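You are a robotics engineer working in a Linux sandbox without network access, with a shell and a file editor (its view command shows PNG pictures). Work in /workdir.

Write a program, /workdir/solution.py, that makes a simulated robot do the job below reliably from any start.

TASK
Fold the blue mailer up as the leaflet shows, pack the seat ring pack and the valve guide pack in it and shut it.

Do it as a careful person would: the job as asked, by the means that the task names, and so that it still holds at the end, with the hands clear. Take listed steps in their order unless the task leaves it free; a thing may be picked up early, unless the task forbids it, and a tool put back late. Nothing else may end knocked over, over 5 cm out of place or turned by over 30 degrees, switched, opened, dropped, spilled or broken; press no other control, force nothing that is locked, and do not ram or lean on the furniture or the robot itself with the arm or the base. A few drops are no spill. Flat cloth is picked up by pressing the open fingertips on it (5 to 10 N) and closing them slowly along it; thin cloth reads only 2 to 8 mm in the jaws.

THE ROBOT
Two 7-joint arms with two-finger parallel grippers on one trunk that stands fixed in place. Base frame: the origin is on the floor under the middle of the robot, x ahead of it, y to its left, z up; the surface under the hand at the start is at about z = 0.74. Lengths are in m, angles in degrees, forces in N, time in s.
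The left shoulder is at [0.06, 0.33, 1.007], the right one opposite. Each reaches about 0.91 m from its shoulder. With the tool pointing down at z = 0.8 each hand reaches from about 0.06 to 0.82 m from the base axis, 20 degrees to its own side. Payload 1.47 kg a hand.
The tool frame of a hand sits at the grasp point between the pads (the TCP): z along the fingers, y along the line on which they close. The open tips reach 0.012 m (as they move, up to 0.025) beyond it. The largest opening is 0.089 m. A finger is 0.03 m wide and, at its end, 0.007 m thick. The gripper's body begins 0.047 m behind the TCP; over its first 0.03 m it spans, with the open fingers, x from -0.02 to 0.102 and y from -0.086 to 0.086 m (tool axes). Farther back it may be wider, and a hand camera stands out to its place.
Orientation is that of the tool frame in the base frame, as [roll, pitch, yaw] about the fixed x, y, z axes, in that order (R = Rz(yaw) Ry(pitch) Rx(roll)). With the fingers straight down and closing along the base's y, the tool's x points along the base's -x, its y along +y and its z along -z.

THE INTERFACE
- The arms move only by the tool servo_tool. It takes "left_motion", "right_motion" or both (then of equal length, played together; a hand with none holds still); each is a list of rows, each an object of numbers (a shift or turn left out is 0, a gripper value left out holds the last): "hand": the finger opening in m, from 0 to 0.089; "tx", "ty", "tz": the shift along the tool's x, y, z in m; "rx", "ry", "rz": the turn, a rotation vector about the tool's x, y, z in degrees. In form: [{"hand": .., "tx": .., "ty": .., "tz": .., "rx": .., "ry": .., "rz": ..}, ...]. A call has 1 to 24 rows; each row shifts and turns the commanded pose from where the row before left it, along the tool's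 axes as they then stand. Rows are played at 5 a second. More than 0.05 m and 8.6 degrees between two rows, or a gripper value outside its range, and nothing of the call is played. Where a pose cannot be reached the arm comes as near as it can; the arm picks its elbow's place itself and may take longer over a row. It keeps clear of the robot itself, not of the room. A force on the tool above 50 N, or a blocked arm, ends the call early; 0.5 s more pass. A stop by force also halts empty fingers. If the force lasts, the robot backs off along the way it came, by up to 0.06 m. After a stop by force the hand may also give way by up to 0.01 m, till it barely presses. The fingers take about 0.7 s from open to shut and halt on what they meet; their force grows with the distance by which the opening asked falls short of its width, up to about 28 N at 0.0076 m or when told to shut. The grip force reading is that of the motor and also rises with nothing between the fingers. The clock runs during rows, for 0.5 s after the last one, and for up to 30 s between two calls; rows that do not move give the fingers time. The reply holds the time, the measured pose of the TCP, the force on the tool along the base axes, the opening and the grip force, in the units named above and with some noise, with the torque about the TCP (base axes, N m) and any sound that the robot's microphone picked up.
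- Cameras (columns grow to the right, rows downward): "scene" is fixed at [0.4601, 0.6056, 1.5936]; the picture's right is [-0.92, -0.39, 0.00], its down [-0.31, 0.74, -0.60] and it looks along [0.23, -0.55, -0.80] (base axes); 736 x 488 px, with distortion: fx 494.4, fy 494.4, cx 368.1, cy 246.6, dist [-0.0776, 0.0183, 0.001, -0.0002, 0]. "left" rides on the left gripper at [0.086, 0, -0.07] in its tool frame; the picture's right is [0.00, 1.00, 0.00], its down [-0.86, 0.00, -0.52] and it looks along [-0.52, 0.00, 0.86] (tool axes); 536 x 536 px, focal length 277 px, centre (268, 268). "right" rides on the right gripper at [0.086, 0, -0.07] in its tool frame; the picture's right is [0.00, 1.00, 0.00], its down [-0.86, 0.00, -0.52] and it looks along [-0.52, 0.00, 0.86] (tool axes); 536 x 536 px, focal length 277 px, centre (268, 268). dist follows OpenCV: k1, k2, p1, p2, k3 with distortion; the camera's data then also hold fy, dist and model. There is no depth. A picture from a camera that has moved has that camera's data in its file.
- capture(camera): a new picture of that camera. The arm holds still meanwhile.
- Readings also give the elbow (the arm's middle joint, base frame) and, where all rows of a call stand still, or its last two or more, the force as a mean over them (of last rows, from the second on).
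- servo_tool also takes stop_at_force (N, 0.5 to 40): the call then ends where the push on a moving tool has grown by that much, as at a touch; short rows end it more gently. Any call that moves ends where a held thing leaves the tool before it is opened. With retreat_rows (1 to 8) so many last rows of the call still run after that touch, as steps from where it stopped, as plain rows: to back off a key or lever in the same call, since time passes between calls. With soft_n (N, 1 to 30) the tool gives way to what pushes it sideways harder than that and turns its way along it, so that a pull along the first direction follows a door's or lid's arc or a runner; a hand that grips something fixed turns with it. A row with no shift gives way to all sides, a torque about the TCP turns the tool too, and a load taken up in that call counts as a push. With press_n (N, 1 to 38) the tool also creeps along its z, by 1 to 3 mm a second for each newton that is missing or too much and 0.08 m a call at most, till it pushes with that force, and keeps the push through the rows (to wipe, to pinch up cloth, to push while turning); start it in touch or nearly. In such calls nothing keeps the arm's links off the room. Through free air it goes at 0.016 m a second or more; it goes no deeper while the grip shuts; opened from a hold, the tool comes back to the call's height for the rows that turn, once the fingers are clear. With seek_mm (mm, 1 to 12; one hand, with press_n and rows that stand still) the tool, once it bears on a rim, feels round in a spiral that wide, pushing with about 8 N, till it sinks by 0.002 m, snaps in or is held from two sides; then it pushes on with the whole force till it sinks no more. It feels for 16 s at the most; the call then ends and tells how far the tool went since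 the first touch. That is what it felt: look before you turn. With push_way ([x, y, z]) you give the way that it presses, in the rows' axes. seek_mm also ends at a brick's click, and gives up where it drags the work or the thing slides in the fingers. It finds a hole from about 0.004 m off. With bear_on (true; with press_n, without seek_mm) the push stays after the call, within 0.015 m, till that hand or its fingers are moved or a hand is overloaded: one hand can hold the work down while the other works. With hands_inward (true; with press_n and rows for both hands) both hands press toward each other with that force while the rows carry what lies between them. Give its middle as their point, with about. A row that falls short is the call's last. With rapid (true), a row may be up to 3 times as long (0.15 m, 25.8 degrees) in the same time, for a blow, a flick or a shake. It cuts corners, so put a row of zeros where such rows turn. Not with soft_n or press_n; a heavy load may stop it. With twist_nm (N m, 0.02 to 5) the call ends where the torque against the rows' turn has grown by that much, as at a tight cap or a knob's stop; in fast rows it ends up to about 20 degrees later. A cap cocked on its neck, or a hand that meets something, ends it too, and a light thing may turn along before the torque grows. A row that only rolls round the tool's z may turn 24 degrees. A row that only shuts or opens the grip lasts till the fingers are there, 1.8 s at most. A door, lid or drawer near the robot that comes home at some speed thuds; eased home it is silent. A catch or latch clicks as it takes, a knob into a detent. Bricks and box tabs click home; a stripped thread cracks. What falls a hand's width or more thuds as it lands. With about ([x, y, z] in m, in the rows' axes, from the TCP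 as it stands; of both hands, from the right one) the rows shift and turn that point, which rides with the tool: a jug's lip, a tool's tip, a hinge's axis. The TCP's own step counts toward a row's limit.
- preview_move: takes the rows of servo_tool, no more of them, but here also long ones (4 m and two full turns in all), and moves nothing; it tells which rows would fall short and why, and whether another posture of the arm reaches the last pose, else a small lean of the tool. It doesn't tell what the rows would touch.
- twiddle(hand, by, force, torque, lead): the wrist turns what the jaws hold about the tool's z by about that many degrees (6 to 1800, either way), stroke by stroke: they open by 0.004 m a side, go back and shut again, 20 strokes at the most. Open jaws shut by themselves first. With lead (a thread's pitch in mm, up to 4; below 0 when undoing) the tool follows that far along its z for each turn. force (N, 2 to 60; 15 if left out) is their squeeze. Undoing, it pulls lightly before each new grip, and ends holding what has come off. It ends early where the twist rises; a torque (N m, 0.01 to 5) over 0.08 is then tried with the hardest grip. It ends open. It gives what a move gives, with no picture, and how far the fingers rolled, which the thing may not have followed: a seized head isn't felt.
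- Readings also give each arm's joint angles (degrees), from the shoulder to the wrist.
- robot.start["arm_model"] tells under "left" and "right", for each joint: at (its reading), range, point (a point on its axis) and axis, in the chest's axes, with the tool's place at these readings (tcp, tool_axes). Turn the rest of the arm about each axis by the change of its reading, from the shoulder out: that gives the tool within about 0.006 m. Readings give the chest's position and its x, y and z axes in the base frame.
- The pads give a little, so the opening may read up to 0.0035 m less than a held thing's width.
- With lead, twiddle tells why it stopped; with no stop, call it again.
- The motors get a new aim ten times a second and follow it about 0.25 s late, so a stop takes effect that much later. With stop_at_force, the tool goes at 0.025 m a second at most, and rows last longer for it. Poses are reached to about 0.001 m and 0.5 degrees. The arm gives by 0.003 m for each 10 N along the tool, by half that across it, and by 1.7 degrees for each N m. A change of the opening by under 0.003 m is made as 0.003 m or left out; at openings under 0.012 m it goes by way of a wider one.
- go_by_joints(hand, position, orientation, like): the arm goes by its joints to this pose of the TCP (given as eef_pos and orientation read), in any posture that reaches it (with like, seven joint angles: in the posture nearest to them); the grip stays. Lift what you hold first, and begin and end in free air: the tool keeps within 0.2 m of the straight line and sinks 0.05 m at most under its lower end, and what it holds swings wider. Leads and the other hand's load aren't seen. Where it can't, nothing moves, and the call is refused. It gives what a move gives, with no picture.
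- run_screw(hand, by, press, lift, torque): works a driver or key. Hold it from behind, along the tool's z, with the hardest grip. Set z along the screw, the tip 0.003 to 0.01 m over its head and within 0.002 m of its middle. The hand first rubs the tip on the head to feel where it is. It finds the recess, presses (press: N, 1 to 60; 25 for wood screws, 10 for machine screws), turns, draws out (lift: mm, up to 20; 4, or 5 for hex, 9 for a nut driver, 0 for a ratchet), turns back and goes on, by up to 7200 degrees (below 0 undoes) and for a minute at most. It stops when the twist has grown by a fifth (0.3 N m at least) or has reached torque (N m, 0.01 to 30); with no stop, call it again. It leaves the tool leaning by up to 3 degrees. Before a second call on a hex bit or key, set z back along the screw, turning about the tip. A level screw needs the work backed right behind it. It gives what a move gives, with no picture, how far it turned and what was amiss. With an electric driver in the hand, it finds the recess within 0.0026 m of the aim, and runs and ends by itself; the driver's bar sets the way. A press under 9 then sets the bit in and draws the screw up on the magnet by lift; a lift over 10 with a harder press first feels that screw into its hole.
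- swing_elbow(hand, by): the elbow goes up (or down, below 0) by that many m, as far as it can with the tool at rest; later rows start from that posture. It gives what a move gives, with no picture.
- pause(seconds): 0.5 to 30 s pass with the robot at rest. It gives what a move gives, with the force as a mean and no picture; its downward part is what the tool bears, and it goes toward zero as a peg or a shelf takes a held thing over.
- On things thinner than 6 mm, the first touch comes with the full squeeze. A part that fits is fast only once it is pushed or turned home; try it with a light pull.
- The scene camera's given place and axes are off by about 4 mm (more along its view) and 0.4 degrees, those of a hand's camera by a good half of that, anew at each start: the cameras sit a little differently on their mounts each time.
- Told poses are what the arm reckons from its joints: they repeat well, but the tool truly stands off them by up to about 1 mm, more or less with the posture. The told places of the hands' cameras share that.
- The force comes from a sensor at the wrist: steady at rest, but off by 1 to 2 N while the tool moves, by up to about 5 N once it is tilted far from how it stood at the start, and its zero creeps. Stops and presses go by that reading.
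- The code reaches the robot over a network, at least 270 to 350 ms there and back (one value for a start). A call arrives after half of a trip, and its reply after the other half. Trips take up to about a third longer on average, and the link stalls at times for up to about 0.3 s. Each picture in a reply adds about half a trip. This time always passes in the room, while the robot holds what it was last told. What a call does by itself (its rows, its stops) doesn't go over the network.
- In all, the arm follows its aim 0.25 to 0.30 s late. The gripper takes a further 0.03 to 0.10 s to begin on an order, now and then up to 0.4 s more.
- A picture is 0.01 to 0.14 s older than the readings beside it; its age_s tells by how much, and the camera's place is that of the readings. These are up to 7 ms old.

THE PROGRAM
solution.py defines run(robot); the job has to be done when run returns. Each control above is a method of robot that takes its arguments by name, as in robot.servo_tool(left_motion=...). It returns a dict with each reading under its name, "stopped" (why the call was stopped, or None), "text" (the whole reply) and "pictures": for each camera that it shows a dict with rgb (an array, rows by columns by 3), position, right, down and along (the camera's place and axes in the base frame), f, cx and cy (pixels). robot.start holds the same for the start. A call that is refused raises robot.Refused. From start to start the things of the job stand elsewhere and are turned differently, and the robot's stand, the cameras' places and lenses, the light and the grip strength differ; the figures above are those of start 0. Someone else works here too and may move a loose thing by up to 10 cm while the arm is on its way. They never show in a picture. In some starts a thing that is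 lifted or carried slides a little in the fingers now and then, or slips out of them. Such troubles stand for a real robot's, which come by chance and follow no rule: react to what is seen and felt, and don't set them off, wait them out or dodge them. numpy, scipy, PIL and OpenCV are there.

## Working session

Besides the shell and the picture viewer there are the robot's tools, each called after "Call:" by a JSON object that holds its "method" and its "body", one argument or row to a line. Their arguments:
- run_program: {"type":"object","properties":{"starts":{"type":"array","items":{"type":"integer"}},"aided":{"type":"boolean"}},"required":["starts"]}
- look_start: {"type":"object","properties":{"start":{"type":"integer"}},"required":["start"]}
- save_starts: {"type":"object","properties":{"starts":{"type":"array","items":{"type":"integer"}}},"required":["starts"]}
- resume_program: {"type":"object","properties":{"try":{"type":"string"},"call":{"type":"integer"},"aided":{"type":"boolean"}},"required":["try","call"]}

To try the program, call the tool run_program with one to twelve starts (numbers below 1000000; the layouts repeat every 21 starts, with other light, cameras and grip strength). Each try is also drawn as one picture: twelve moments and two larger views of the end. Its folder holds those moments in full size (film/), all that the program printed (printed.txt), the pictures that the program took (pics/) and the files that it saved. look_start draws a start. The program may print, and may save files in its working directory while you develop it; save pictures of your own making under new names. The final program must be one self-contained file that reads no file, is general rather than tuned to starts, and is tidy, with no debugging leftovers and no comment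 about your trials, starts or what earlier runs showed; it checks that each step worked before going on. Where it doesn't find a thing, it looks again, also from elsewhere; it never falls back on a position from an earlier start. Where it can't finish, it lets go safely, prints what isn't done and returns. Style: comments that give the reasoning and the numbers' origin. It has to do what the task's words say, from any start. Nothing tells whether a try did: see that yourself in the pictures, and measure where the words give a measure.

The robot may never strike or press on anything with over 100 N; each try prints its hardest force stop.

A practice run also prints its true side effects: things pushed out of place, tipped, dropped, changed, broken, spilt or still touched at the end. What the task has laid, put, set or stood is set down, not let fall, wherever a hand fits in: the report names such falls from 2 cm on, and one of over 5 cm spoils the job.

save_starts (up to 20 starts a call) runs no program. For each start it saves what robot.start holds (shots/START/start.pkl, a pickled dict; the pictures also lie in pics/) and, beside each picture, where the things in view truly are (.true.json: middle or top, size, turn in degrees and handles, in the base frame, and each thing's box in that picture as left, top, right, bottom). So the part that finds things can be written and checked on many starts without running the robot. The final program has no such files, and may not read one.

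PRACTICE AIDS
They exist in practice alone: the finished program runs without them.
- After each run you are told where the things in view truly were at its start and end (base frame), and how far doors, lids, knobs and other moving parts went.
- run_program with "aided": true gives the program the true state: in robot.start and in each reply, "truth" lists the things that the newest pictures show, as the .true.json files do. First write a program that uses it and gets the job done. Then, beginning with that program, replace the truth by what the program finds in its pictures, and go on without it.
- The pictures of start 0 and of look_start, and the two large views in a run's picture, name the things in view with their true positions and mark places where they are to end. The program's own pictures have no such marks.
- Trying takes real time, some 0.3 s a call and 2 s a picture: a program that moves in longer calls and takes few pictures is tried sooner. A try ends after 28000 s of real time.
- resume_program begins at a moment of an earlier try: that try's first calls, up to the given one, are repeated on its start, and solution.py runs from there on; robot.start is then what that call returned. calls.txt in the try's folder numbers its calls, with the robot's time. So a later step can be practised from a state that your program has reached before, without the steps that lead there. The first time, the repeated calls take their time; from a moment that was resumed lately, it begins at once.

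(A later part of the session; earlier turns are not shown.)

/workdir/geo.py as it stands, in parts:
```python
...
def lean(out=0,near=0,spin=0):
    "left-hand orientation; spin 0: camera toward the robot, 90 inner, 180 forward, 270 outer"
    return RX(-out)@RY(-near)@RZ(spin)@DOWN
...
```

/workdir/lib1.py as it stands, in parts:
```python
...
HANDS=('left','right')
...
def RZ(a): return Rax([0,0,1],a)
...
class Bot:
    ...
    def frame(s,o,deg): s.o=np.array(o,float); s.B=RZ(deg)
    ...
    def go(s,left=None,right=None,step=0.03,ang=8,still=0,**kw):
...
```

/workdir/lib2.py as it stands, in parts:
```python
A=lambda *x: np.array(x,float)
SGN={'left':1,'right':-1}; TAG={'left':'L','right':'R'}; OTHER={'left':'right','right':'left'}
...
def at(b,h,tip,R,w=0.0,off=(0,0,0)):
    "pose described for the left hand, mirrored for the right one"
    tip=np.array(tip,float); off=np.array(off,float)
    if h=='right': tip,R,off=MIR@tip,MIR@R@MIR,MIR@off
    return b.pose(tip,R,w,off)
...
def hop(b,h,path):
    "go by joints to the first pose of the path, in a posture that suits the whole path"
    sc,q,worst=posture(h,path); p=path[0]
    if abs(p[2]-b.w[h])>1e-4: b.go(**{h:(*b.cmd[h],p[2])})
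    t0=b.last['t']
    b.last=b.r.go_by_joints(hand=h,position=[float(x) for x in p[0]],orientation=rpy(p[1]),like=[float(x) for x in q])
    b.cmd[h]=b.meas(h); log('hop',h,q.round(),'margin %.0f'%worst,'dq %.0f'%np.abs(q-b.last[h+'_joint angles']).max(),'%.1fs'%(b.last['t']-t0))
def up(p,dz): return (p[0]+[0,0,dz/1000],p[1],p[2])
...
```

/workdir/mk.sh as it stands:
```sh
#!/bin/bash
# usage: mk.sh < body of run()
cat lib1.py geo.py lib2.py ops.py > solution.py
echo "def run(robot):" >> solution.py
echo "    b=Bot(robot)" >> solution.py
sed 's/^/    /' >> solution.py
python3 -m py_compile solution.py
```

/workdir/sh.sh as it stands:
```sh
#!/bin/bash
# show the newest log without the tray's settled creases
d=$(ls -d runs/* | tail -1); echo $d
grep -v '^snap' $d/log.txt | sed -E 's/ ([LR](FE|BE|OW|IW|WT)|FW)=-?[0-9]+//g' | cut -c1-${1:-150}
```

```bash
cd /workdir; ./sh.sh
```

```text
runs/031_start0
hop right [19.0, -6.0, -2.0, 114.0, -0.0, 72.0, 17.0] margin 67 dq 6 4.0s
hop left [-0.0, 9.0, -2.0, 115.0, 47.0, 67.0, -25.0] margin 62 dq 4 3.4s
pinned t=495 L [5.8, 86.9, 54.7] [-2.0, 1.0, 4.5] base=[0, 0, 1]/-90/0 LDW=1 BW=89
hop right [7.0, 20.0, -1.0, 102.0, 71.0, 73.0, 64.0] margin 47 dq 2 2.6s
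tuck held t=504 R [56.7, -42.0, 191.0] [-3.7, 0.4, 0.5] base=[0, 0, 1]/-90/0 LDW=1 RDW=1 BW=89
0.0029 [10, 28, 5, 102, 76, 63, 58]
tuck t=510 L [7.7, 87.4, 54.8] [1.3, 0.6, 3.4] R [27.8, -41.9, 150.6] [-5.2, -0.4, 1.8] base=[2, 0, 1]/-90/0 RDW=1 LDW=1 TF=111 D=1 BW=89
[11, 35, 4, 125, 127, 85, -95] [0.2659, -0.2881, 1.218]
tuck back t=520 L [7.5, 87.9, 54.8] [0.6, 1.3, 3.5] R [28.4, -40.8, 173.8] [-4.2, -0.8, 1.3] base=[2, 1, 1]/-90/0 LDW=1 TF=65 RDW=1 BW=90
hop left [-14.0, 32.0, 1.0, 93.0, 62.0, 86.0, -37.0] margin 61 dq 1 1.5s
wing t=532 L [25.5, 51.1, 125.0] [-1.2, 2.5, -1.1] base=[-1, -1, 2]/-90/0 LDW=148 TF=68 RDW=1 D=-2 BW=90
[-2, 22, 6, 118, 73, 60, -45]
dwelt t=541 L [25.7, 51.2, 125.1] [-1.0, 2.0, -1.3] base=[0, 1, 2]/-90/0 LDW=150 TF=67 RDW=1 D=-1 BW=90
off t=544 L [18.8, 152.4, 160.9] [0.4, -0.1, -1.1] base=[1, 1, 1]/-90/0 TF=66 RDW=1 LDW=89 BW=90
tuck off t=547 R [-5.7, -121.2, 189.6] [-4.1, 1.5, -0.4] base=[1, 1, 1]/-90/0 LDW=89 RDW=1 TF=65
hop left [6.0, -0.0, -14.0, 136.0, 93.0, 73.0, -22.0] margin 44 dq 15 1.7s
tuck held t=556 L [28.4, 41.7, 173.4] [0.5, 1.5, -1.0] base=[0, 0, 1]/-90/0 TF=66 LDW=89 RDW=1 BW=90
0.0029 [-4, 17, 6, 131, 105, 68, -36]
hop right [-0.0, 29.0, -1.0, 98.0, 69.0, 76.0, -34.0] margin 64 dq 1 2.0s
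wing t=567 R [25.4, -50.3, 124.5] [-4.3, -1.3, -0.4] base=[0, 1, 1]/-89/0 RDW=148 TF=67 LDW=89 D=-2 BW=90
[12, 25, 8, 114, 81, 48, -41]
dwelt t=576 R [25.7, -50.5, 124.7] [-4.2, -1.0, -0.3] base=[0, 0, 1]/-89/0 RDW=148 TF=66 LDW=89 D=-1 BW=90
off t=579 R [18.2, -152.0, 160.9] [-3.1, 0.5, 0.5] base=[1, 0, 1]/-90/0 TF=66 LDW=89 RDW=88 BW=90
hop right [15.0, 11.0, -2.0, 114.0, 51.0, 57.0, -17.0] margin 64 dq 1 1.5s
pinned t=587 R [3.6, -87.3, 55.0] [-4.5, -0.2, 6.5] base=[1, 0, 1]/-90/0 RDW=88 TF=66 LDW=89 BW=90
tuck off t=590 L [-6.4, 122.1, 188.9] [-0.1, 0.0, -1.7] base=[1, 0, 1]/-90/0 RDW=88 LDW=89 BW=90 TF=65
hop left [24.0, 20.0, 3.0, 83.0, -1.0, 77.0, 117.0] margin 33 dq 1 3.8s
52 t=603 L [-44.3, 11.0, 114.1] [0.5, 0.0, 3.4] R [3.0, -87.8, 55.0] [-3.6, -0.4, 6.3] base=[0, 0, 1]/-90/0 TF=65 RDW=88 D=48 LDW=89
66 t=606 L [-25.0, 10.5, 110.4] [-0.5, -0.8, 2.6] R [3.0, -87.7, 55.0] [-3.4, -0.3, 6.0] base=[0, 0, 1]/-89/0 RDW=88 TF=68 D=48 LDW=89
114 t=609 L [-19.9, 11.5, 95.3] [-2.5, 0.9, 1.8] R [4.2, -87.8, 55.3] [-2.1, 0.1, 5.6] base=[3, 0, 1]/-91/0 TF=107 RDW=88 D=56 LDW=89
68 t=613 L [-25.7, 10.9, 79.8] [-2.5, 0.8, 2.3] R [4.2, -87.8, 55.3] [-1.7, 0.2, 5.4] base=[3, 0, 1]/-91/0 TF=106 RDW=88 D=65 LDW=89
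free t=615 L [-40.7, 11.3, 88.7] [2.2, 0.6, 2.0] R [4.2, -87.8, 55.3] [-2.0, 0.5, 5.6] base=[3, 0, 1]/-91/0 RDW=88 TF=104 D=65 LDW=89
88 t=617 L [-58.4, 10.8, 66.5] [1.2, -0.8, 2.1] R [4.0, -87.8, 55.3] [-2.3, 0.4, 5.6] base=[2, 0, 1]/-90/0 RDW=89 TF=94 D=85 LDW=89
home t=620 L [-59.8, 11.1, 58.7] [0.5, -0.2, 1.5] R [4.0, -87.8, 55.3] [-2.4, 0.2, 5.7] base=[2, 0, 1]/-90/0 RDW=89 TF=89 D=91 LDW=89
up t=622 L [-59.7, 10.8, 78.6] [0.1, -0.1, 0.2] R [4.0, -87.8, 55.3] [-2.1, 0.2, 5.7] base=[2, 0, 1]/-90/0 RDW=89 TF=89 D=91 LDW=89
up t=624 L [-60.2, 10.9, 178.7] [-0.1, 0.0, -0.2] R [4.0, -87.8, 55.3] [-2.2, 0.2, 5.8] base=[2, 0, 1]/-90/0 RDW=89 D=91 BW=91 TF=89 LDW=89
end t=636 L [-60.0, 11.1, 178.5] [-0.1, -0.2, 0.0] R [2.5, -135.1, 118.1] [-2.3, 0.6, 0.5] base=[2, 0, 1]/-90/0 RDW=89 D=91 TF=89 LDW=89 BW=91
```

View /workdir/runs/031_start0/snaps.png

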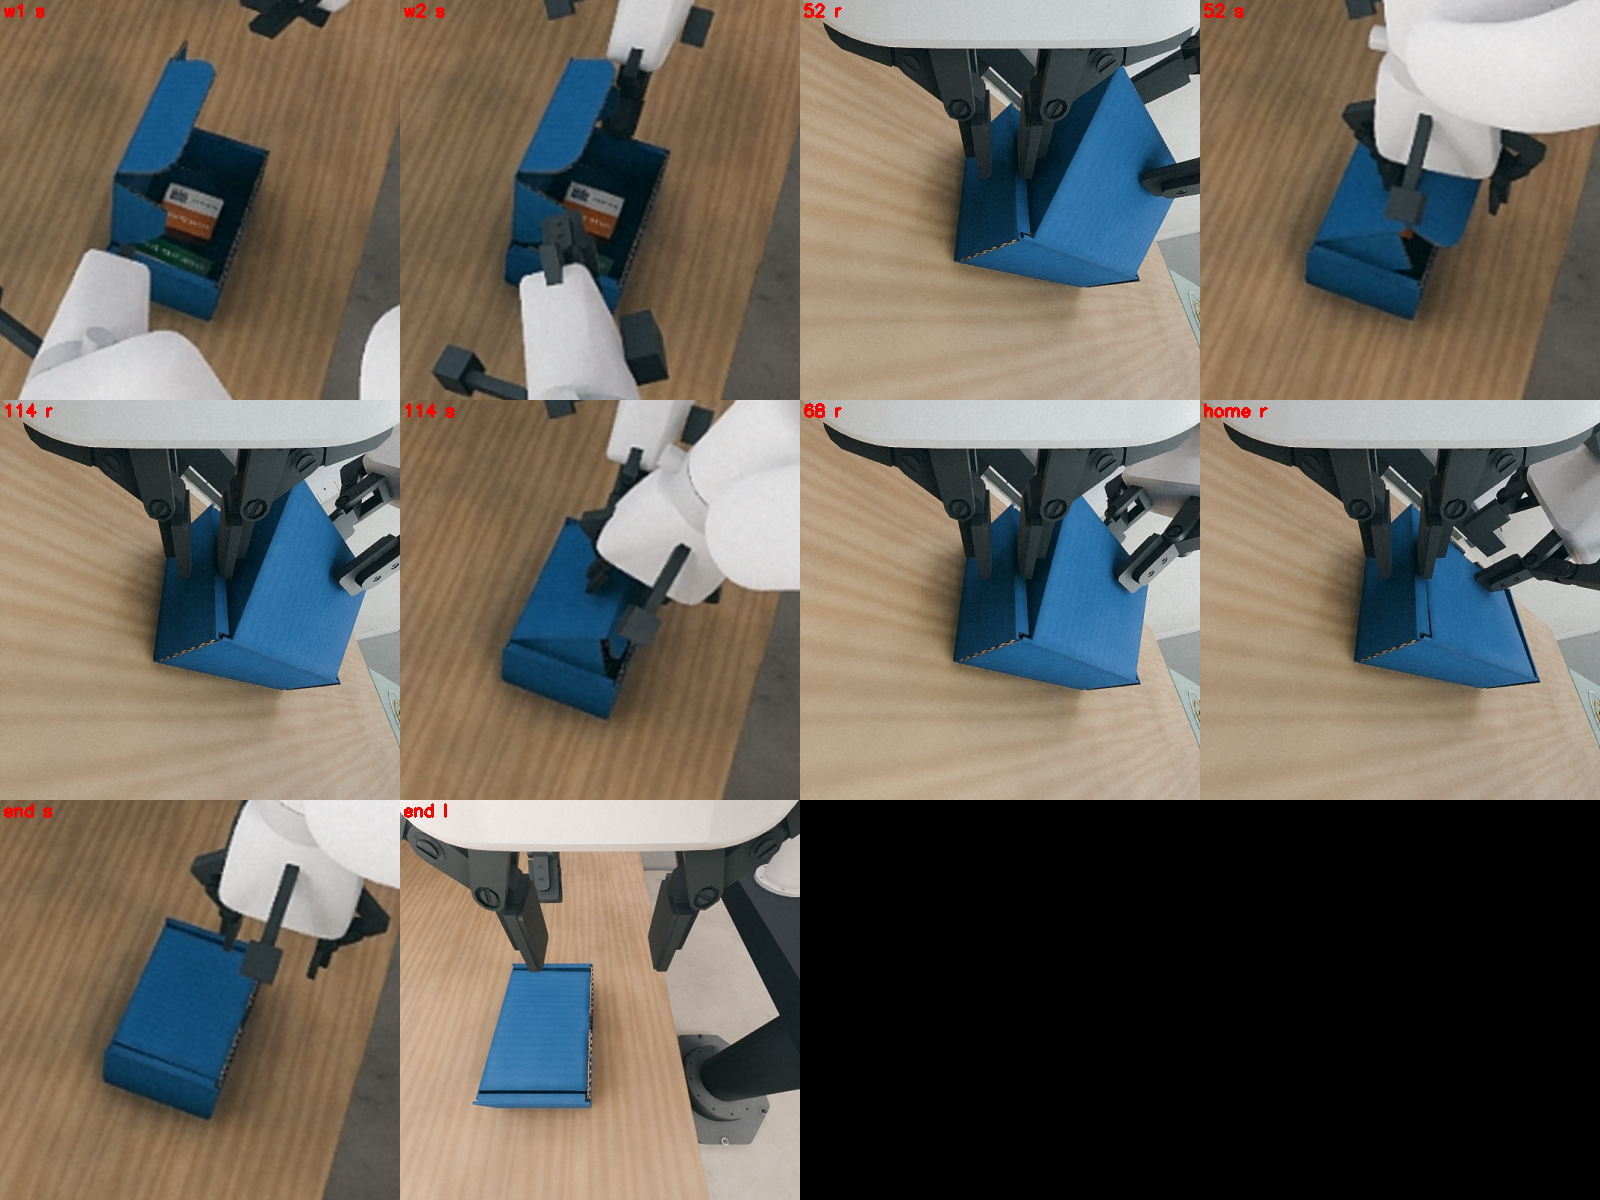

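```bash
cd /workdir; python3 - <<'E'
import cv2,numpy as np,json,glob,pickle
rows=[]
for s in range(20):
    a=cv2.resize(cv2.imread(glob.glob(f'shots/{s}/pics/*scene.png')[0]),(300,200),interpolation=cv2.INTER_AREA)
    cv2.putText(a,str(s),(3,16),0,.6,(0,0,255),2); rows.append(a)
    st=pickle.load(open(f'shots/{s}/start.pkl','rb'))
    z=set()
    for f in glob.glob(f'shots/{s}/pics/*.true.json'):
        d=json.load(open(f)); d=d if isinstance(d,list) else d.get('things',d.get('truth'))
        z|={tuple(t['foot_top_z']) for t in d if t['name']=='blue mailer'}
    P=st['pictures']['left']
    if s<6: print(s,z,st['left_eef_pos'],st['right_eef_pos'],st['left_orientation'],st['chest position'],{k:v for k,v in P.items() if k in('f','cx','cy','dist','fy','model')})
    else: print(s,z,end='; ')
print(list(st.keys()),list(P.keys()),st['arm_model']['left']['range'])
cv2.imwrite('pics/a.png',np.vstack([np.hstack(rows[i:i+5]) for i in range(0,20,5)]))
E
```

```text
0 {(0.74, 0.743)} [0.4015, 0.2322, 1.0772] [0.4904, -0.1046, 1.0399] [180.0, 0.1, -179.9] [-0.0001, 0.0001, 1.0072] {'f': 277.4, 'cx': 268.0, 'cy': 268.0}
1 {(0.74, 0.743)} [0.4093, 0.2145, 1.0628] [0.4364, -0.1542, 1.032] [179.9, -0.1, 179.9] [0.0001, -0.0003, 1.0069] {'f': 277.4, 'cx': 268.0, 'cy': 268.0}
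2 {(0.74, 0.743)} [0.4252, 0.1827, 1.0753] [0.4268, -0.1787, 1.0629] [-180.0, 0.0, 179.9] [0.0, 0.0, 1.007] {'f': 277.4, 'cx': 268.0, 'cy': 268.0}
3 {(0.74, 0.743)} [0.4648, 0.4037, 1.0822] [0.4626, -0.0175, 0.9958] [180.0, 0.0, 180.0] [0.0, 0.0001, 1.0069] {'f': 277.4, 'cx': 268.0, 'cy': 268.0}
4 {(0.74, 0.743)} [0.431, 0.1695, 1.0376] [0.4155, -0.2035, 1.045] [-180.0, 0.1, 179.9] [-0.0, -0.0001, 1.0072] {'f': 277.4, 'cx': 268.0, 'cy': 268.0}
5 {(0.74, 0.743)} [0.4036, 0.2263, 1.0424] [0.4332, -0.163, 1.0012] [-180.0, 0.0, 179.9] [-0.0, -0.0, 1.0069] {'f': 277.4, 'cx': 268.0, 'cy': 268.0}
6 {(0.74, 0.743)}; 7 {(0.74, 0.743)}; 8 {(0.74, 0.743)}; 9 {(0.74, 0.743)}; 10 {(0.74, 0.743)}; 11 {(0.74, 0.743)}; 12 {(0.74, 0.743)}; 13 {(0.74, 0.743)}; 14 {(0.74, 0.743)}; 15 {(0.74, 0.743)}; 16 {(0.74, 0.743)}; 17 {(0.74, 0.743)}; 18 {(0.74, 0.743)}; 19 {(0.74, 0.743)}; ['stopped', 'text', 't', 'left_eef_pos', 'left_orientation', 'left_ft_force', 'left_ft_torque', 'left_width', 'left_gripper_force', 'left_joint angles', 'left_elbow', 'right_eef_pos', 'right_orientation', 'right_ft_force', 'right_ft_torque', 'right_width', 'right_gripper_force', 'right_joint angles', 'right_elbow', 'chest position', 'chest axes', 'pictures', 'arm_model'] ['position', 'right', 'down', 'along', 'f', 'cx', 'cy', 'age_s', 'rgb'] [[-175.0, 175.0], [-116.0, 118.0], [-175.0, 175.0], [-3.0, 181.0], [-175.0, 175.0], [-95.0, 178.0], [-175.0, 175.0]]
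```

View /workdir/pics/a.png

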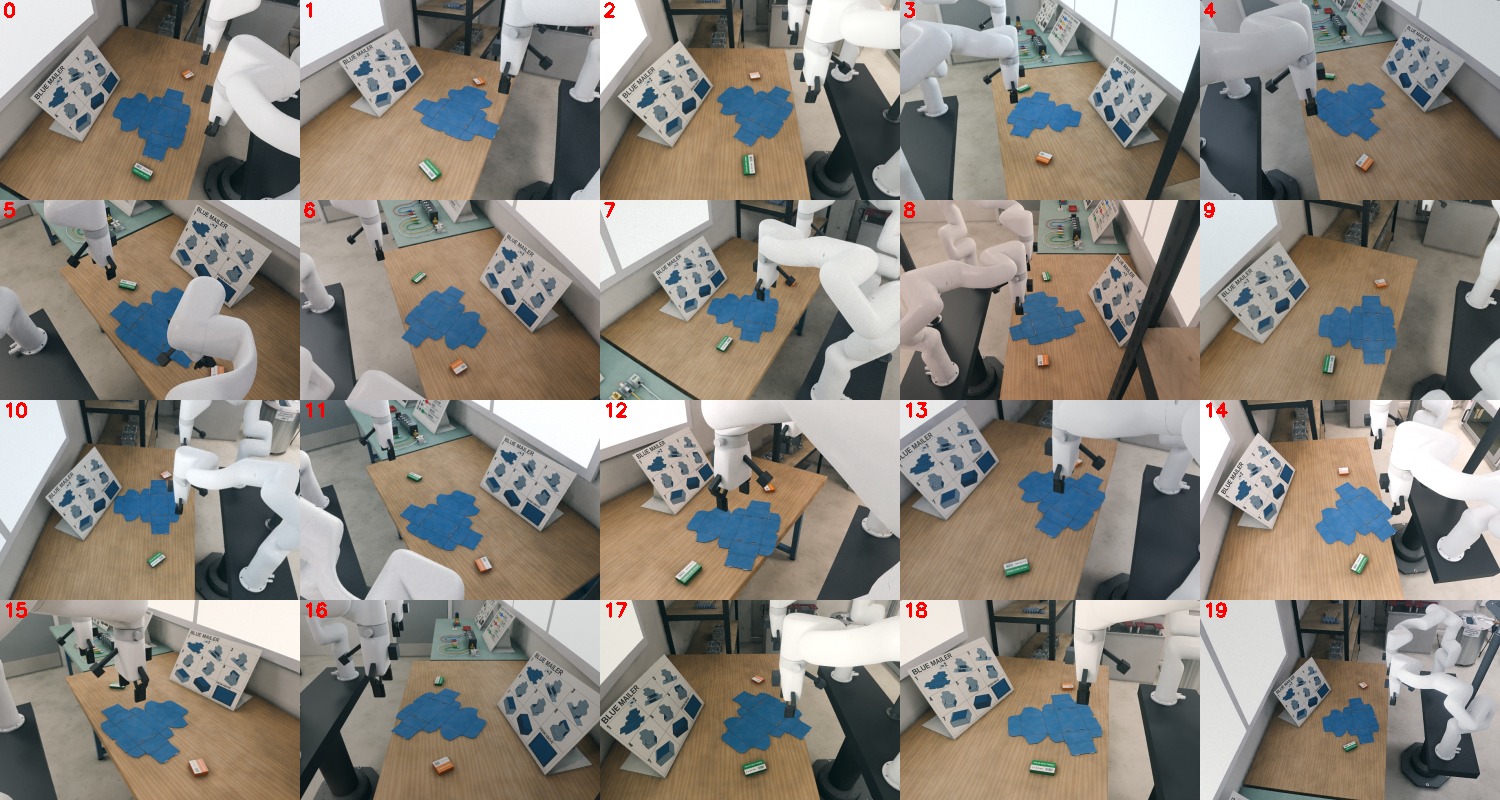

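```bash
cd /workdir; ./mk.sh <<'E'
b.frame([0,0,0.74],0); D=[]; T={}
def shot(tag,hands=HANDS):
    for h in hands:
        r=robot.capture(camera=h); D.append((tag,h,r['pictures'][h],{k:v for k,v in b.last.items() if k not in('pictures','truth','arm_model')}))
        T.update({t['name']:t for t in r['truth']})
for h in HANDS: D.append(('start',h,robot.start['pictures'][h],{k:v for k,v in robot.start.items() if k not in('pictures','truth','arm_model')}))
T.update({t['name']:t for t in robot.start['truth']})
b.go(**{h:at(b,h,[440,230,290],lean(0,0,0),0.089) for h in HANDS})
for h in HANDS: hop(b,h,[at(b,h,[520,170,270],lean(0,0,180),0.089)])
shot('A')
b.go(**{h:at(b,h,[520,230,200],lean(10,0,260),0.089) for h in HANDS},still=1); shot('B')
T0=dict(T)
for h,n in zip(HANDS,('seat ring pack','valve guide pack')):
    t=T[n]; spin=(SGN[h]*t['yaw']-20)%180+20; c=A(*t['centre'])*1000*[1,SGN[h],0]
    p=at(b,h,c+[0,0,70],RZ(spin)@lean(0,12,0),0.08)
    hop(b,h,[up(p,120),p]); b.go(**{h:p},still=1); shot('pack',(h,))
pickle.dump((D,T0,T),open('data.pkl','wb'))
E
```

```text
(no output)
```

Call:
{"method": "run_program", "body": {
  "starts": [0,1,8,14,19],
  "aided": true
}}

```text
start 0: the program ran to its end; ended at 30 s after 16 calls; force stops 0; side effects: none; picture: runs/032_start0/film.png
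truly, at the start (base frame, m): blue mailer middle [0.588, 0.089, 0.741], turned -86.0 degrees; seat ring pack middle [0.588, 0.367, 0.748], turned -5.0 degrees; blue mailer inside top [0.592, 0.089, 0.743], turned -86.0 degrees; valve guide pack middle [0.574, -0.251, 0.748], turned -126.0 degrees; blue mailer right front ear middle [0.515, -0.02, 0.741], turned to -0.0 degrees (shut 90.0, open 0.0); blue mailer right inner wall middle [0.6, -0.088, 0.741], turned to 0.0 degrees (shut 90.0, open 0.0); blue mailer right wall top middle [0.598, -0.056, 0.741], turned to 0.0 degrees (shut 90.0, open 0.0); blue mailer right outer wall middle [0.595, -0.024, 0.741], turned to -0.0 degrees (shut 90.0, open 0.0); blue mailer front wall middle [0.507, 0.083, 0.741], turned to 0.0 degrees (shut 90.0, open 0.0); blue mailer left front ear middle [0.501, 0.186, 0.741], turned to -0.0 degrees (shut 90.0, open 0.0); blue mailer right back ear middle [0.675, -0.009, 0.741], turned to 0.0 degrees (shut 90.0, open 0.0); blue mailer left wall top middle [0.578, 0.233, 0.741], turned to 0.0 degrees (shut 90.0, open 0.0); blue mailer left inner wall middle [0.576, 0.265, 0.741], turned to 0.0 degrees (shut 90.0, open 0.0); blue mailer left outer wall middle [0.58, 0.201, 0.741], turned to -0.0 degrees (shut 90.0, open 0.0); blue mailer back wall middle [0.669, 0.094, 0.741], turned to -0.0 degrees (shut 90.0, open 0.0); blue mailer right lid wing middle [0.756, 0.007, 0.741], turned to 0.0 degrees (shut 90.0, open 0.0)
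truly, at the end (base frame, m): blue mailer middle [0.588, 0.089, 0.741], turned -86.0 degrees; seat ring pack middle [0.588, 0.367, 0.748], turned -5.0 degrees; blue mailer inside top [0.592, 0.089, 0.743], turned -86.0 degrees; valve guide pack middle [0.574, -0.251, 0.748], turned -126.0 degrees; blue mailer left inner wall middle [0.576, 0.265, 0.741], turned to 0.0 degrees (shut 90.0, open 0.0); blue mailer left wall top middle [0.578, 0.233, 0.741], turned to 0.0 degrees (shut 90.0, open 0.0); blue mailer right inner wall middle [0.6, -0.088, 0.741], turned to 0.0 degrees (shut 90.0, open 0.0); blue mailer left outer wall middle [0.58, 0.201, 0.741], turned to -0.0 degrees (shut 90.0, open 0.0); blue mailer right wall top middle [0.598, -0.056, 0.741], turned to 0.0 degrees (shut 90.0, open 0.0); blue mailer left front ear middle [0.501, 0.186, 0.741], turned to -0.0 degrees (shut 90.0, open 0.0); blue mailer right outer wall middle [0.595, -0.024, 0.741], turned to -0.0 degrees (shut 90.0, open 0.0); blue mailer right front ear middle [0.515, -0.02, 0.741], turned to -0.0 degrees (shut 90.0, open 0.0); blue mailer right back ear middle [0.675, -0.009, 0.741], turned to 0.0 degrees (shut 90.0, open 0.0); blue mailer back wall middle [0.669, 0.094, 0.741], turned to -0.0 degrees (shut 90.0, open 0.0); blue mailer front wall middle [0.507, 0.083, 0.741], turned to 0.0 degrees (shut 90.0, open 0.0); blue mailer lid middle [0.749, 0.099, 0.741], turned to -0.0 degrees (shut 90.0, open 0.0)
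truly, parts that move: blue mailer right front ear turns from 90 (shut) to 0 (open) degrees: -0 at the start, -0 to -0 on the way, -0 at the end; blue mailer right inner wall turns from 90 (shut) to 0 (open) degrees: 0 at the start, 0 to 0 on the way, 0 at the end; blue mailer right wall top turns from 90 (shut) to 0 (open) degrees: 0 at the start, 0 to 0 on the way, 0 at the end; blue mailer right outer wall turns from 90 (shut) to 0 (open) degrees: -0 at the start, -0 to -0 on the way, -0 at the end; blue mailer front wall turns from 90 (shut) to 0 (open) degrees: 0 at the start, 0 to 0 on the way, 0 at the end; blue mailer left front ear turns from 90 (shut) to 0 (open) degrees: -0 at the start, -0 to -0 on the way, -0 at the end; blue mailer right back ear turns from 90 (shut) to 0 (open) degrees: 0 at the start, 0 to 0 on the way, 0 at the end; blue mailer left wall top turns from 90 (shut) to 0 (open) degrees: 0 at the start, 0 to 0 on the way, 0 at the end

start 1: the program ran to its end; ended at 31 s after 16 calls; force stops 0; side effects: none; picture: runs/032_start1/film.png
truly, at the start (base frame, m): blue mailer middle [0.628, 0.103, 0.741], turned 175.0 degrees; seat ring pack middle [0.598, 0.402, 0.748], turned 154.0 degrees; blue mailer inside top [0.628, 0.099, 0.743], turned 175.0 degrees; valve guide pack middle [0.61, -0.218, 0.748], turned 135.0 degrees; blue mailer right lid wing middle [0.521, -0.05, 0.741], turned to 0.0 degrees (shut 90.0, open 0.0); blue mailer tuck flap middle [0.607, -0.133, 0.741], turned to -0.0 degrees (shut 90.0, open 0.0); blue mailer right inner wall middle [0.453, 0.119, 0.741], turned to -0.0 degrees (shut 90.0, open 0.0); blue mailer right wall top middle [0.484, 0.116, 0.741], turned to -0.0 degrees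 (shut 90.0, open 0.0); blue mailer right front ear middle [0.533, 0.192, 0.741], turned to -0.0 degrees (shut 90.0, open 0.0); blue mailer right outer wall middle [0.516, 0.113, 0.741], turned to -0.0 degrees (shut 90.0, open 0.0); blue mailer lid middle [0.614, -0.058, 0.741], turned to -0.0 degrees (shut 90.0, open 0.0); blue mailer right back ear middle [0.519, 0.033, 0.741], turned to 0.0 degrees (shut 90.0, open 0.0); blue mailer back wall middle [0.621, 0.022, 0.741], turned to -0.0 degrees (shut 90.0, open 0.0); blue mailer front wall middle [0.636, 0.184, 0.741], turned to 0.0 degrees (shut 90.0, open 0.0); blue mailer left lid wing middle [0.707, -0.066, 0.741], turned to 0.0 degrees (shut 90.0, open 0.0); blue mailer left back ear middle [0.724, 0.014, 0.741], turned to 0.0 degrees (shut 90.0, open 0.0)
truly, at the end (base frame, m): blue mailer middle [0.628, 0.103, 0.741], turned 175.0 degrees; seat ring pack middle [0.598, 0.402, 0.748], turned 154.0 degrees; blue mailer inside top [0.628, 0.099, 0.743], turned 175.0 degrees; valve guide pack middle [0.61, -0.218, 0.748], turned 135.0 degrees; blue mailer tuck flap middle [0.607, -0.133, 0.741], turned to -0.0 degrees (shut 90.0, open 0.0); blue mailer lid middle [0.614, -0.058, 0.741], turned to -0.0 degrees (shut 90.0, open 0.0); blue mailer left lid wing middle [0.707, -0.066, 0.741], turned to 0.0 degrees (shut 90.0, open 0.0); blue mailer right lid wing middle [0.521, -0.05, 0.741], turned to 0.0 degrees (shut 90.0, open 0.0); blue mailer right front ear middle [0.533, 0.192, 0.741], turned to -0.0 degrees (shut 90.0, open 0.0); blue mailer front wall middle [0.636, 0.184, 0.741], turned to 0.0 degrees (shut 90.0, open 0.0); blue mailer back wall middle [0.621, 0.022, 0.741], turned to -0.0 degrees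 (shut 90.0, open 0.0); blue mailer right back ear middle [0.519, 0.033, 0.741], turned to 0.0 degrees (shut 90.0, open 0.0); blue mailer right outer wall middle [0.516, 0.113, 0.741], turned to -0.0 degrees (shut 90.0, open 0.0); blue mailer right wall top middle [0.484, 0.116, 0.741], turned to -0.0 degrees (shut 90.0, open 0.0); blue mailer right inner wall middle [0.453, 0.119, 0.741], turned to -0.0 degrees (shut 90.0, open 0.0)
truly, parts that move: blue mailer right lid wing turns from 90 (shut) to 0 (open) degrees: 0 at the start, 0 to 0 on the way, 0 at the end; blue mailer tuck flap turns from 90 (shut) to 0 (open) degrees: -0 at the start, -0 to -0 on the way, -0 at the end; blue mailer right inner wall turns from 90 (shut) to 0 (open) degrees: -0 at the start, -0 to -0 on the way, -0 at the end; blue mailer right wall top turns from 90 (shut) to 0 (open) degrees: -0 at the start, -0 to -0 on the way, -0 at the end; blue mailer right front ear turns from 90 (shut) to 0 (open) degrees: -0 at the start, -0 to -0 on the way, -0 at the end; blue mailer right outer wall turns from 90 (shut) to 0 (open) degrees: -0 at the start, -0 to -0 on the way, -0 at the end; blue mailer lid turns from 90 (shut) to 0 (open) degrees: -0 at the start, -0 to -0 on the way, -0 at the end; blue mailer right back ear turns from 90 (shut) to 0 (open) degrees: 0 at the start, 0 to 0 on the way, 0 at the end

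start 8: the program ran to its end; ended at 32 s after 16 calls; force stops 0; side effects: none; picture: runs/032_start8/film.png
truly, at the start (base frame, m): blue mailer middle [0.534, -0.029, 0.741], turned 19.0 degrees; seat ring pack middle [0.522, 0.375, 0.748], turned -79.0 degrees; blue mailer inside top [0.533, -0.025, 0.743], turned 19.0 degrees; valve guide pack middle [0.515, -0.26, 0.748], turned -85.0 degrees; blue mailer tuck flap middle [0.456, 0.196, 0.741], turned to -0.0 degrees (shut 90.0, open 0.0); blue mailer lid middle [0.481, 0.124, 0.741], turned to -0.0 degrees (shut 90.0, open 0.0); blue mailer left lid wing middle [0.393, 0.094, 0.741], turned to 0.0 degrees (shut 90.0, open 0.0); blue mailer right lid wing middle [0.569, 0.155, 0.741], turned to 0.0 degrees (shut 90.0, open 0.0); blue mailer back wall middle [0.507, 0.049, 0.741], turned to -0.0 degrees (shut 90.0, open 0.0); blue mailer left back ear middle [0.411, 0.013, 0.741], turned to 0.0 degrees (shut 90.0, open 0.0); blue mailer left front ear middle [0.463, -0.138, 0.741], turned to -0.0 degrees (shut 90.0, open 0.0); blue mailer right back ear middle [0.605, 0.081, 0.741], turned to 0.0 degrees (shut 90.0, open 0.0); blue mailer left wall top middle [0.397, -0.076, 0.741], turned to 0.0 degrees (shut 90.0, open 0.0); blue mailer left inner wall middle [0.367, -0.086, 0.741], turned to 0.0 degrees (shut 90.0, open 0.0); blue mailer left outer wall middle [0.428, -0.065, 0.741], turned to -0.0 degrees (shut 90.0, open 0.0); blue mailer front wall middle [0.561, -0.105, 0.741], turned to 0.0 degrees (shut 90.0, open 0.0)
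truly, at the end (base frame, m): blue mailer middle [0.534, -0.029, 0.741], turned 19.0 degrees; seat ring pack middle [0.522, 0.375, 0.748], turned -79.0 degrees; valve guide pack middle [0.515, -0.26, 0.748], turned -85.0 degrees; blue mailer left front ear middle [0.463, -0.138, 0.741], turned to -0.0 degrees (shut 90.0, open 0.0); blue mailer front wall middle [0.561, -0.105, 0.741], turned to 0.0 degrees (shut 90.0, open 0.0); blue mailer tuck flap middle [0.456, 0.196, 0.741], turned to -0.0 degrees (shut 90.0, open 0.0); blue mailer left outer wall middle [0.428, -0.065, 0.741], turned to -0.0 degrees (shut 90.0, open 0.0); blue mailer left wall top middle [0.397, -0.076, 0.741], turned to 0.0 degrees (shut 90.0, open 0.0); blue mailer right lid wing middle [0.569, 0.155, 0.741], turned to 0.0 degrees (shut 90.0, open 0.0); blue mailer left inner wall middle [0.367, -0.086, 0.741], turned to 0.0 degrees (shut 90.0, open 0.0); blue mailer right front ear middle [0.658, -0.07, 0.741], turned to -0.0 degrees (shut 90.0, open 0.0); blue mailer lid middle [0.481, 0.124, 0.741], turned to -0.0 degrees (shut 90.0, open 0.0); blue mailer right outer wall middle [0.64, 0.008, 0.741], turned to -0.0 degrees (shut 90.0, open 0.0); blue mailer right back ear middle [0.605, 0.081, 0.741], turned to 0.0 degrees (shut 90.0, open 0.0); blue mailer back wall middle [0.507, 0.049, 0.741], turned to -0.0 degrees (shut 90.0, open 0.0); blue mailer right wall top middle [0.671, 0.019, 0.741], turned to 0.0 degrees (shut 90.0, open 0.0)
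truly, parts that move: blue mailer tuck flap turns from 90 (shut) to 0 (open) degrees: -0 at the start, -0 to -0 on the way, -0 at the end; blue mailer lid turns from 90 (shut) to 0 (open) degrees: -0 at the start, -0 to -0 on the way, -0 at the end; blue mailer left lid wing turns from 90 (shut) to 0 (open) degrees: 0 at the start, 0 to 0 on the way, 0 at the end; blue mailer right lid wing turns from 90 (shut) to 0 (open) degrees: 0 at the start, 0 to 0 on the way, 0 at the end; blue mailer back wall turns from 90 (shut) to 0 (open) degrees: -0 at the start, -0 to -0 on the way, -0 at the end; blue mailer left back ear turns from 90 (shut) to 0 (open) degrees: 0 at the start, 0 to 0 on the way, 0 at the end; blue mailer left front ear turns from 90 (shut) to 0 (open) degrees: -0 at the start, -0 to -0 on the way, -0 at the end; blue mailer right back ear turns from 90 (shut) to 0 (open) degrees: 0 at the start, 0 to 0 on the way, 0 at the end

start 14: the program ran to its end; ended at 32 s after 16 calls; force stops 0; side effects: none; picture: runs/032_start14/film.png
truly, at the start (base frame, m): blue mailer middle [0.44, 0.065, 0.741], turned -59.0 degrees; seat ring pack middle [0.495, 0.361, 0.748], turned 54.0 degrees; blue mailer inside top [0.444, 0.067, 0.743], turned -59.0 degrees; valve guide pack middle [0.526, -0.215, 0.748], turned 1.0 degrees; blue mailer left inner wall middle [0.348, 0.216, 0.741], turned to 0.0 degrees (shut 90.0, open 0.0); blue mailer right front ear middle [0.426, -0.064, 0.741], turned to -0.0 degrees (shut 90.0, open 0.0); blue mailer left wall top middle [0.365, 0.189, 0.741], turned to 0.0 degrees (shut 90.0, open 0.0); blue mailer left back ear middle [0.455, 0.195, 0.741], turned to 0.0 degrees (shut 90.0, open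 0.0); blue mailer left outer wall middle [0.382, 0.161, 0.741], turned to -0.0 degrees (shut 90.0, open 0.0); blue mailer front wall middle [0.371, 0.023, 0.741], turned to 0.0 degrees (shut 90.0, open 0.0); blue mailer right outer wall middle [0.499, -0.031, 0.741], turned to -0.0 degrees (shut 90.0, open 0.0); blue mailer right wall top middle [0.516, -0.058, 0.741], turned to 0.0 degrees (shut 90.0, open 0.0); blue mailer left lid wing middle [0.53, 0.229, 0.741], turned to 0.0 degrees (shut 90.0, open 0.0); blue mailer right inner wall middle [0.533, -0.085, 0.741], turned to 0.0 degrees (shut 90.0, open 0.0); blue mailer left front ear middle [0.318, 0.111, 0.741], turned to -0.0 degrees (shut 90.0, open 0.0); blue mailer back wall middle [0.51, 0.108, 0.741], turned to -0.0 degrees (shut 90.0, open 0.0)
truly, at the end (base frame, m): blue mailer middle [0.44, 0.065, 0.741], turned -59.0 degrees; seat ring pack middle [0.495, 0.361, 0.748], turned 54.0 degrees; valve guide pack middle [0.526, -0.215, 0.748], turned 1.0 degrees; blue mailer right inner wall middle [0.533, -0.085, 0.741], turned to 0.0 degrees (shut 90.0, open 0.0); blue mailer left lid wing middle [0.53, 0.229, 0.741], turned to 0.0 degrees (shut 90.0, open 0.0); blue mailer right wall top middle [0.516, -0.058, 0.741], turned to 0.0 degrees (shut 90.0, open 0.0); blue mailer right front ear middle [0.426, -0.064, 0.741], turned to -0.0 degrees (shut 90.0, open 0.0); blue mailer right outer wall middle [0.499, -0.031, 0.741], turned to -0.0 degrees (shut 90.0, open 0.0); blue mailer left inner wall middle [0.348, 0.216, 0.741], turned to 0.0 degrees (shut 90.0, open 0.0); blue mailer lid middle [0.578, 0.15, 0.741], turned to -0.0 degrees (shut 90.0, open 0.0); blue mailer tuck flap middle [0.643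, 0.189, 0.741], turned to -0.0 degrees (shut 90.0, open 0.0); blue mailer right back ear middle [0.562, 0.019, 0.741], turned to 0.0 degrees (shut 90.0, open 0.0); blue mailer back wall middle [0.51, 0.108, 0.741], turned to -0.0 degrees (shut 90.0, open 0.0); blue mailer front wall middle [0.371, 0.023, 0.741], turned to 0.0 degrees (shut 90.0, open 0.0); blue mailer right lid wing middle [0.627, 0.07, 0.741], turned to 0.0 degrees (shut 90.0, open 0.0); mailer leaflet middle [0.961, -0.074, 0.873], turned -101.0 degrees
truly, parts that move: blue mailer left inner wall turns from 90 (shut) to 0 (open) degrees: 0 at the start, 0 to 0 on the way, 0 at the end; blue mailer right front ear turns from 90 (shut) to 0 (open) degrees: -0 at the start, -0 to -0 on the way, -0 at the end; blue mailer left wall top turns from 90 (shut) to 0 (open) degrees: 0 at the start, 0 to 0 on the way, 0 at the end; blue mailer left back ear turns from 90 (shut) to 0 (open) degrees: 0 at the start, 0 to 0 on the way, 0 at the end; blue mailer left outer wall turns from 90 (shut) to 0 (open) degrees: -0 at the start, -0 to -0 on the way, -0 at the end; blue mailer front wall turns from 90 (shut) to 0 (open) degrees: 0 at the start, 0 to 0 on the way, 0 at the end; blue mailer right outer wall turns from 90 (shut) to 0 (open) degrees: -0 at the start, -0 to -0 on the way, -0 at the end; blue mailer right wall top turns from 90 (shut) to 0 (open) degrees: 0 at the start, 0 to 0 on the way, 0 at the end

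start 19: the program ran to its end; ended at 34 s after 16 calls; force stops 0; side effects: none; picture: runs/032_start19/film.png
truly, at the start (base frame, m): blue mailer middle [0.619, 0.129, 0.741], turned -72.0 degrees; seat ring pack middle [0.66, 0.369, 0.748], turned 36.0 degrees; blue mailer inside top [0.622, 0.13, 0.743], turned -72.0 degrees; valve guide pack middle [0.629, -0.207, 0.748], turned 132.0 degrees; blue mailer right front ear middle [0.575, 0.006, 0.741], turned to -0.0 degrees (shut 90.0, open 0.0); blue mailer left front ear middle [0.51, 0.202, 0.741], turned to -0.0 degrees (shut 90.0, open 0.0); blue mailer front wall middle [0.541, 0.104, 0.741], turned to 0.0 degrees (shut 90.0, open 0.0); blue mailer right inner wall middle [0.674, -0.039, 0.741], turned to 0.0 degrees (shut 90.0, open 0.0); blue mailer right wall top middle [0.664, -0.009, 0.741], turned to 0.0 degrees (shut 90.0, open 0.0); blue mailer right outer wall middle [0.654, 0.022, 0.741], turned to -0.0 degrees (shut 90.0, open 0.0); blue mailer left wall top middle [0.573, 0.267, 0.741], turned to 0.0 degrees (shut 90.0, open 0.0); blue mailer left inner wall middle [0.563, 0.297, 0.741], turned to 0.0 degrees (shut 90.0, open 0.0); blue mailer left outer wall middle [0.583, 0.236, 0.741], turned to -0.0 degrees (shut 90.0, open 0.0); blue mailer left back ear middle [0.662, 0.252, 0.741], turned to 0.0 degrees (shut 90.0, open 0.0); blue mailer right back ear middle [0.727, 0.056, 0.741], turned to 0.0 degrees (shut 90.0, open 0.0); blue mailer back wall middle [0.696, 0.155, 0.741], turned to -0.0 degrees (shut 90.0, open 0.0)
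truly, at the end (base frame, m): blue mailer middle [0.619, 0.129, 0.741], turned -72.0 degrees; seat ring pack middle [0.66, 0.369, 0.748], turned 36.0 degrees; valve guide pack middle [0.629, -0.207, 0.748], turned 132.0 degrees; blue mailer left back ear middle [0.662, 0.252, 0.741], turned to 0.0 degrees (shut 90.0, open 0.0); blue mailer left inner wall middle [0.563, 0.297, 0.741], turned to 0.0 degrees (shut 90.0, open 0.0); blue mailer left lid wing middle [0.743, 0.268, 0.741], turned to 0.0 degrees (shut 90.0, open 0.0); blue mailer left wall top middle [0.573, 0.267, 0.741], turned to 0.0 degrees (shut 90.0, open 0.0); blue mailer left outer wall middle [0.583, 0.236, 0.741], turned to -0.0 degrees (shut 90.0, open 0.0); blue mailer right inner wall middle [0.674, -0.039, 0.741], turned to 0.0 degrees (shut 90.0, open 0.0); blue mailer back wall middle [0.696, 0.155, 0.741], turned to -0.0 degrees (shut 90.0, open 0.0); blue mailer lid middle [0.772, 0.18, 0.741], turned to -0.0 degrees (shut 90.0, open 0.0); blue mailer left front ear middle [0.51, 0.202, 0.741], turned to -0.0 degrees (shut 90.0, open 0.0); blue mailer right outer wall middle [0.654, 0.022, 0.741], turned to -0.0 degrees (shut 90.0, open 0.0); blue mailer tuck flap middle [0.844, 0.204, 0.741], turned to -0.0 degrees (shut 90.0, open 0.0); blue mailer right back ear middle [0.727, 0.056, 0.741], turned to 0.0 degrees (shut 90.0, open 0.0); blue mailer right lid wing middle [0.801, 0.091, 0.741], turned to 0.0 degrees (shut 90.0, open 0.0)
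truly, parts that move: blue mailer right front ear turns from 90 (shut) to 0 (open) degrees: -0 at the start, -0 to -0 on the way, -0 at the end; blue mailer left front ear turns from 90 (shut) to 0 (open) degrees: -0 at the start, -0 to -0 on the way, -0 at the end; blue mailer front wall turns from 90 (shut) to 0 (open) degrees: 0 at the start, 0 to 0 on the way, 0 at the end; blue mailer right inner wall turns from 90 (shut) to 0 (open) degrees: 0 at the start, 0 to 0 on the way, 0 at the end; blue mailer right wall top turns from 90 (shut) to 0 (open) degrees: 0 at the start, 0 to 0 on the way, 0 at the end; blue mailer right outer wall turns from 90 (shut) to 0 (open) degrees: -0 at the start, -0 to -0 on the way, -0 at the end; blue mailer left wall top turns from 90 (shut) to 0 (open) degrees: 0 at the start, 0 to 0 on the way, 0 at the end; blue mailer left inner wall turns from 90 (shut) to 0 (open) degrees: 0 at the start, 0 to 0 on the way, 0 at the end
```

```bash
cd /workdir; python3 - <<'E'
import cv2,numpy as np,pickle,glob
rows=[]
for f in sorted(glob.glob('runs/03*/data.pkl')):
    D,T0,T=pickle.load(open(f,'rb'))
    rows.append(np.hstack([cv2.resize(np.ascontiguousarray(d[2]['rgb'][:,:,::-1]),(230,230),interpolation=cv2.INTER_AREA) for d in D]))
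cv2.imwrite('pics/a.png',np.vstack(rows))
E
```

```text
(no output)
```

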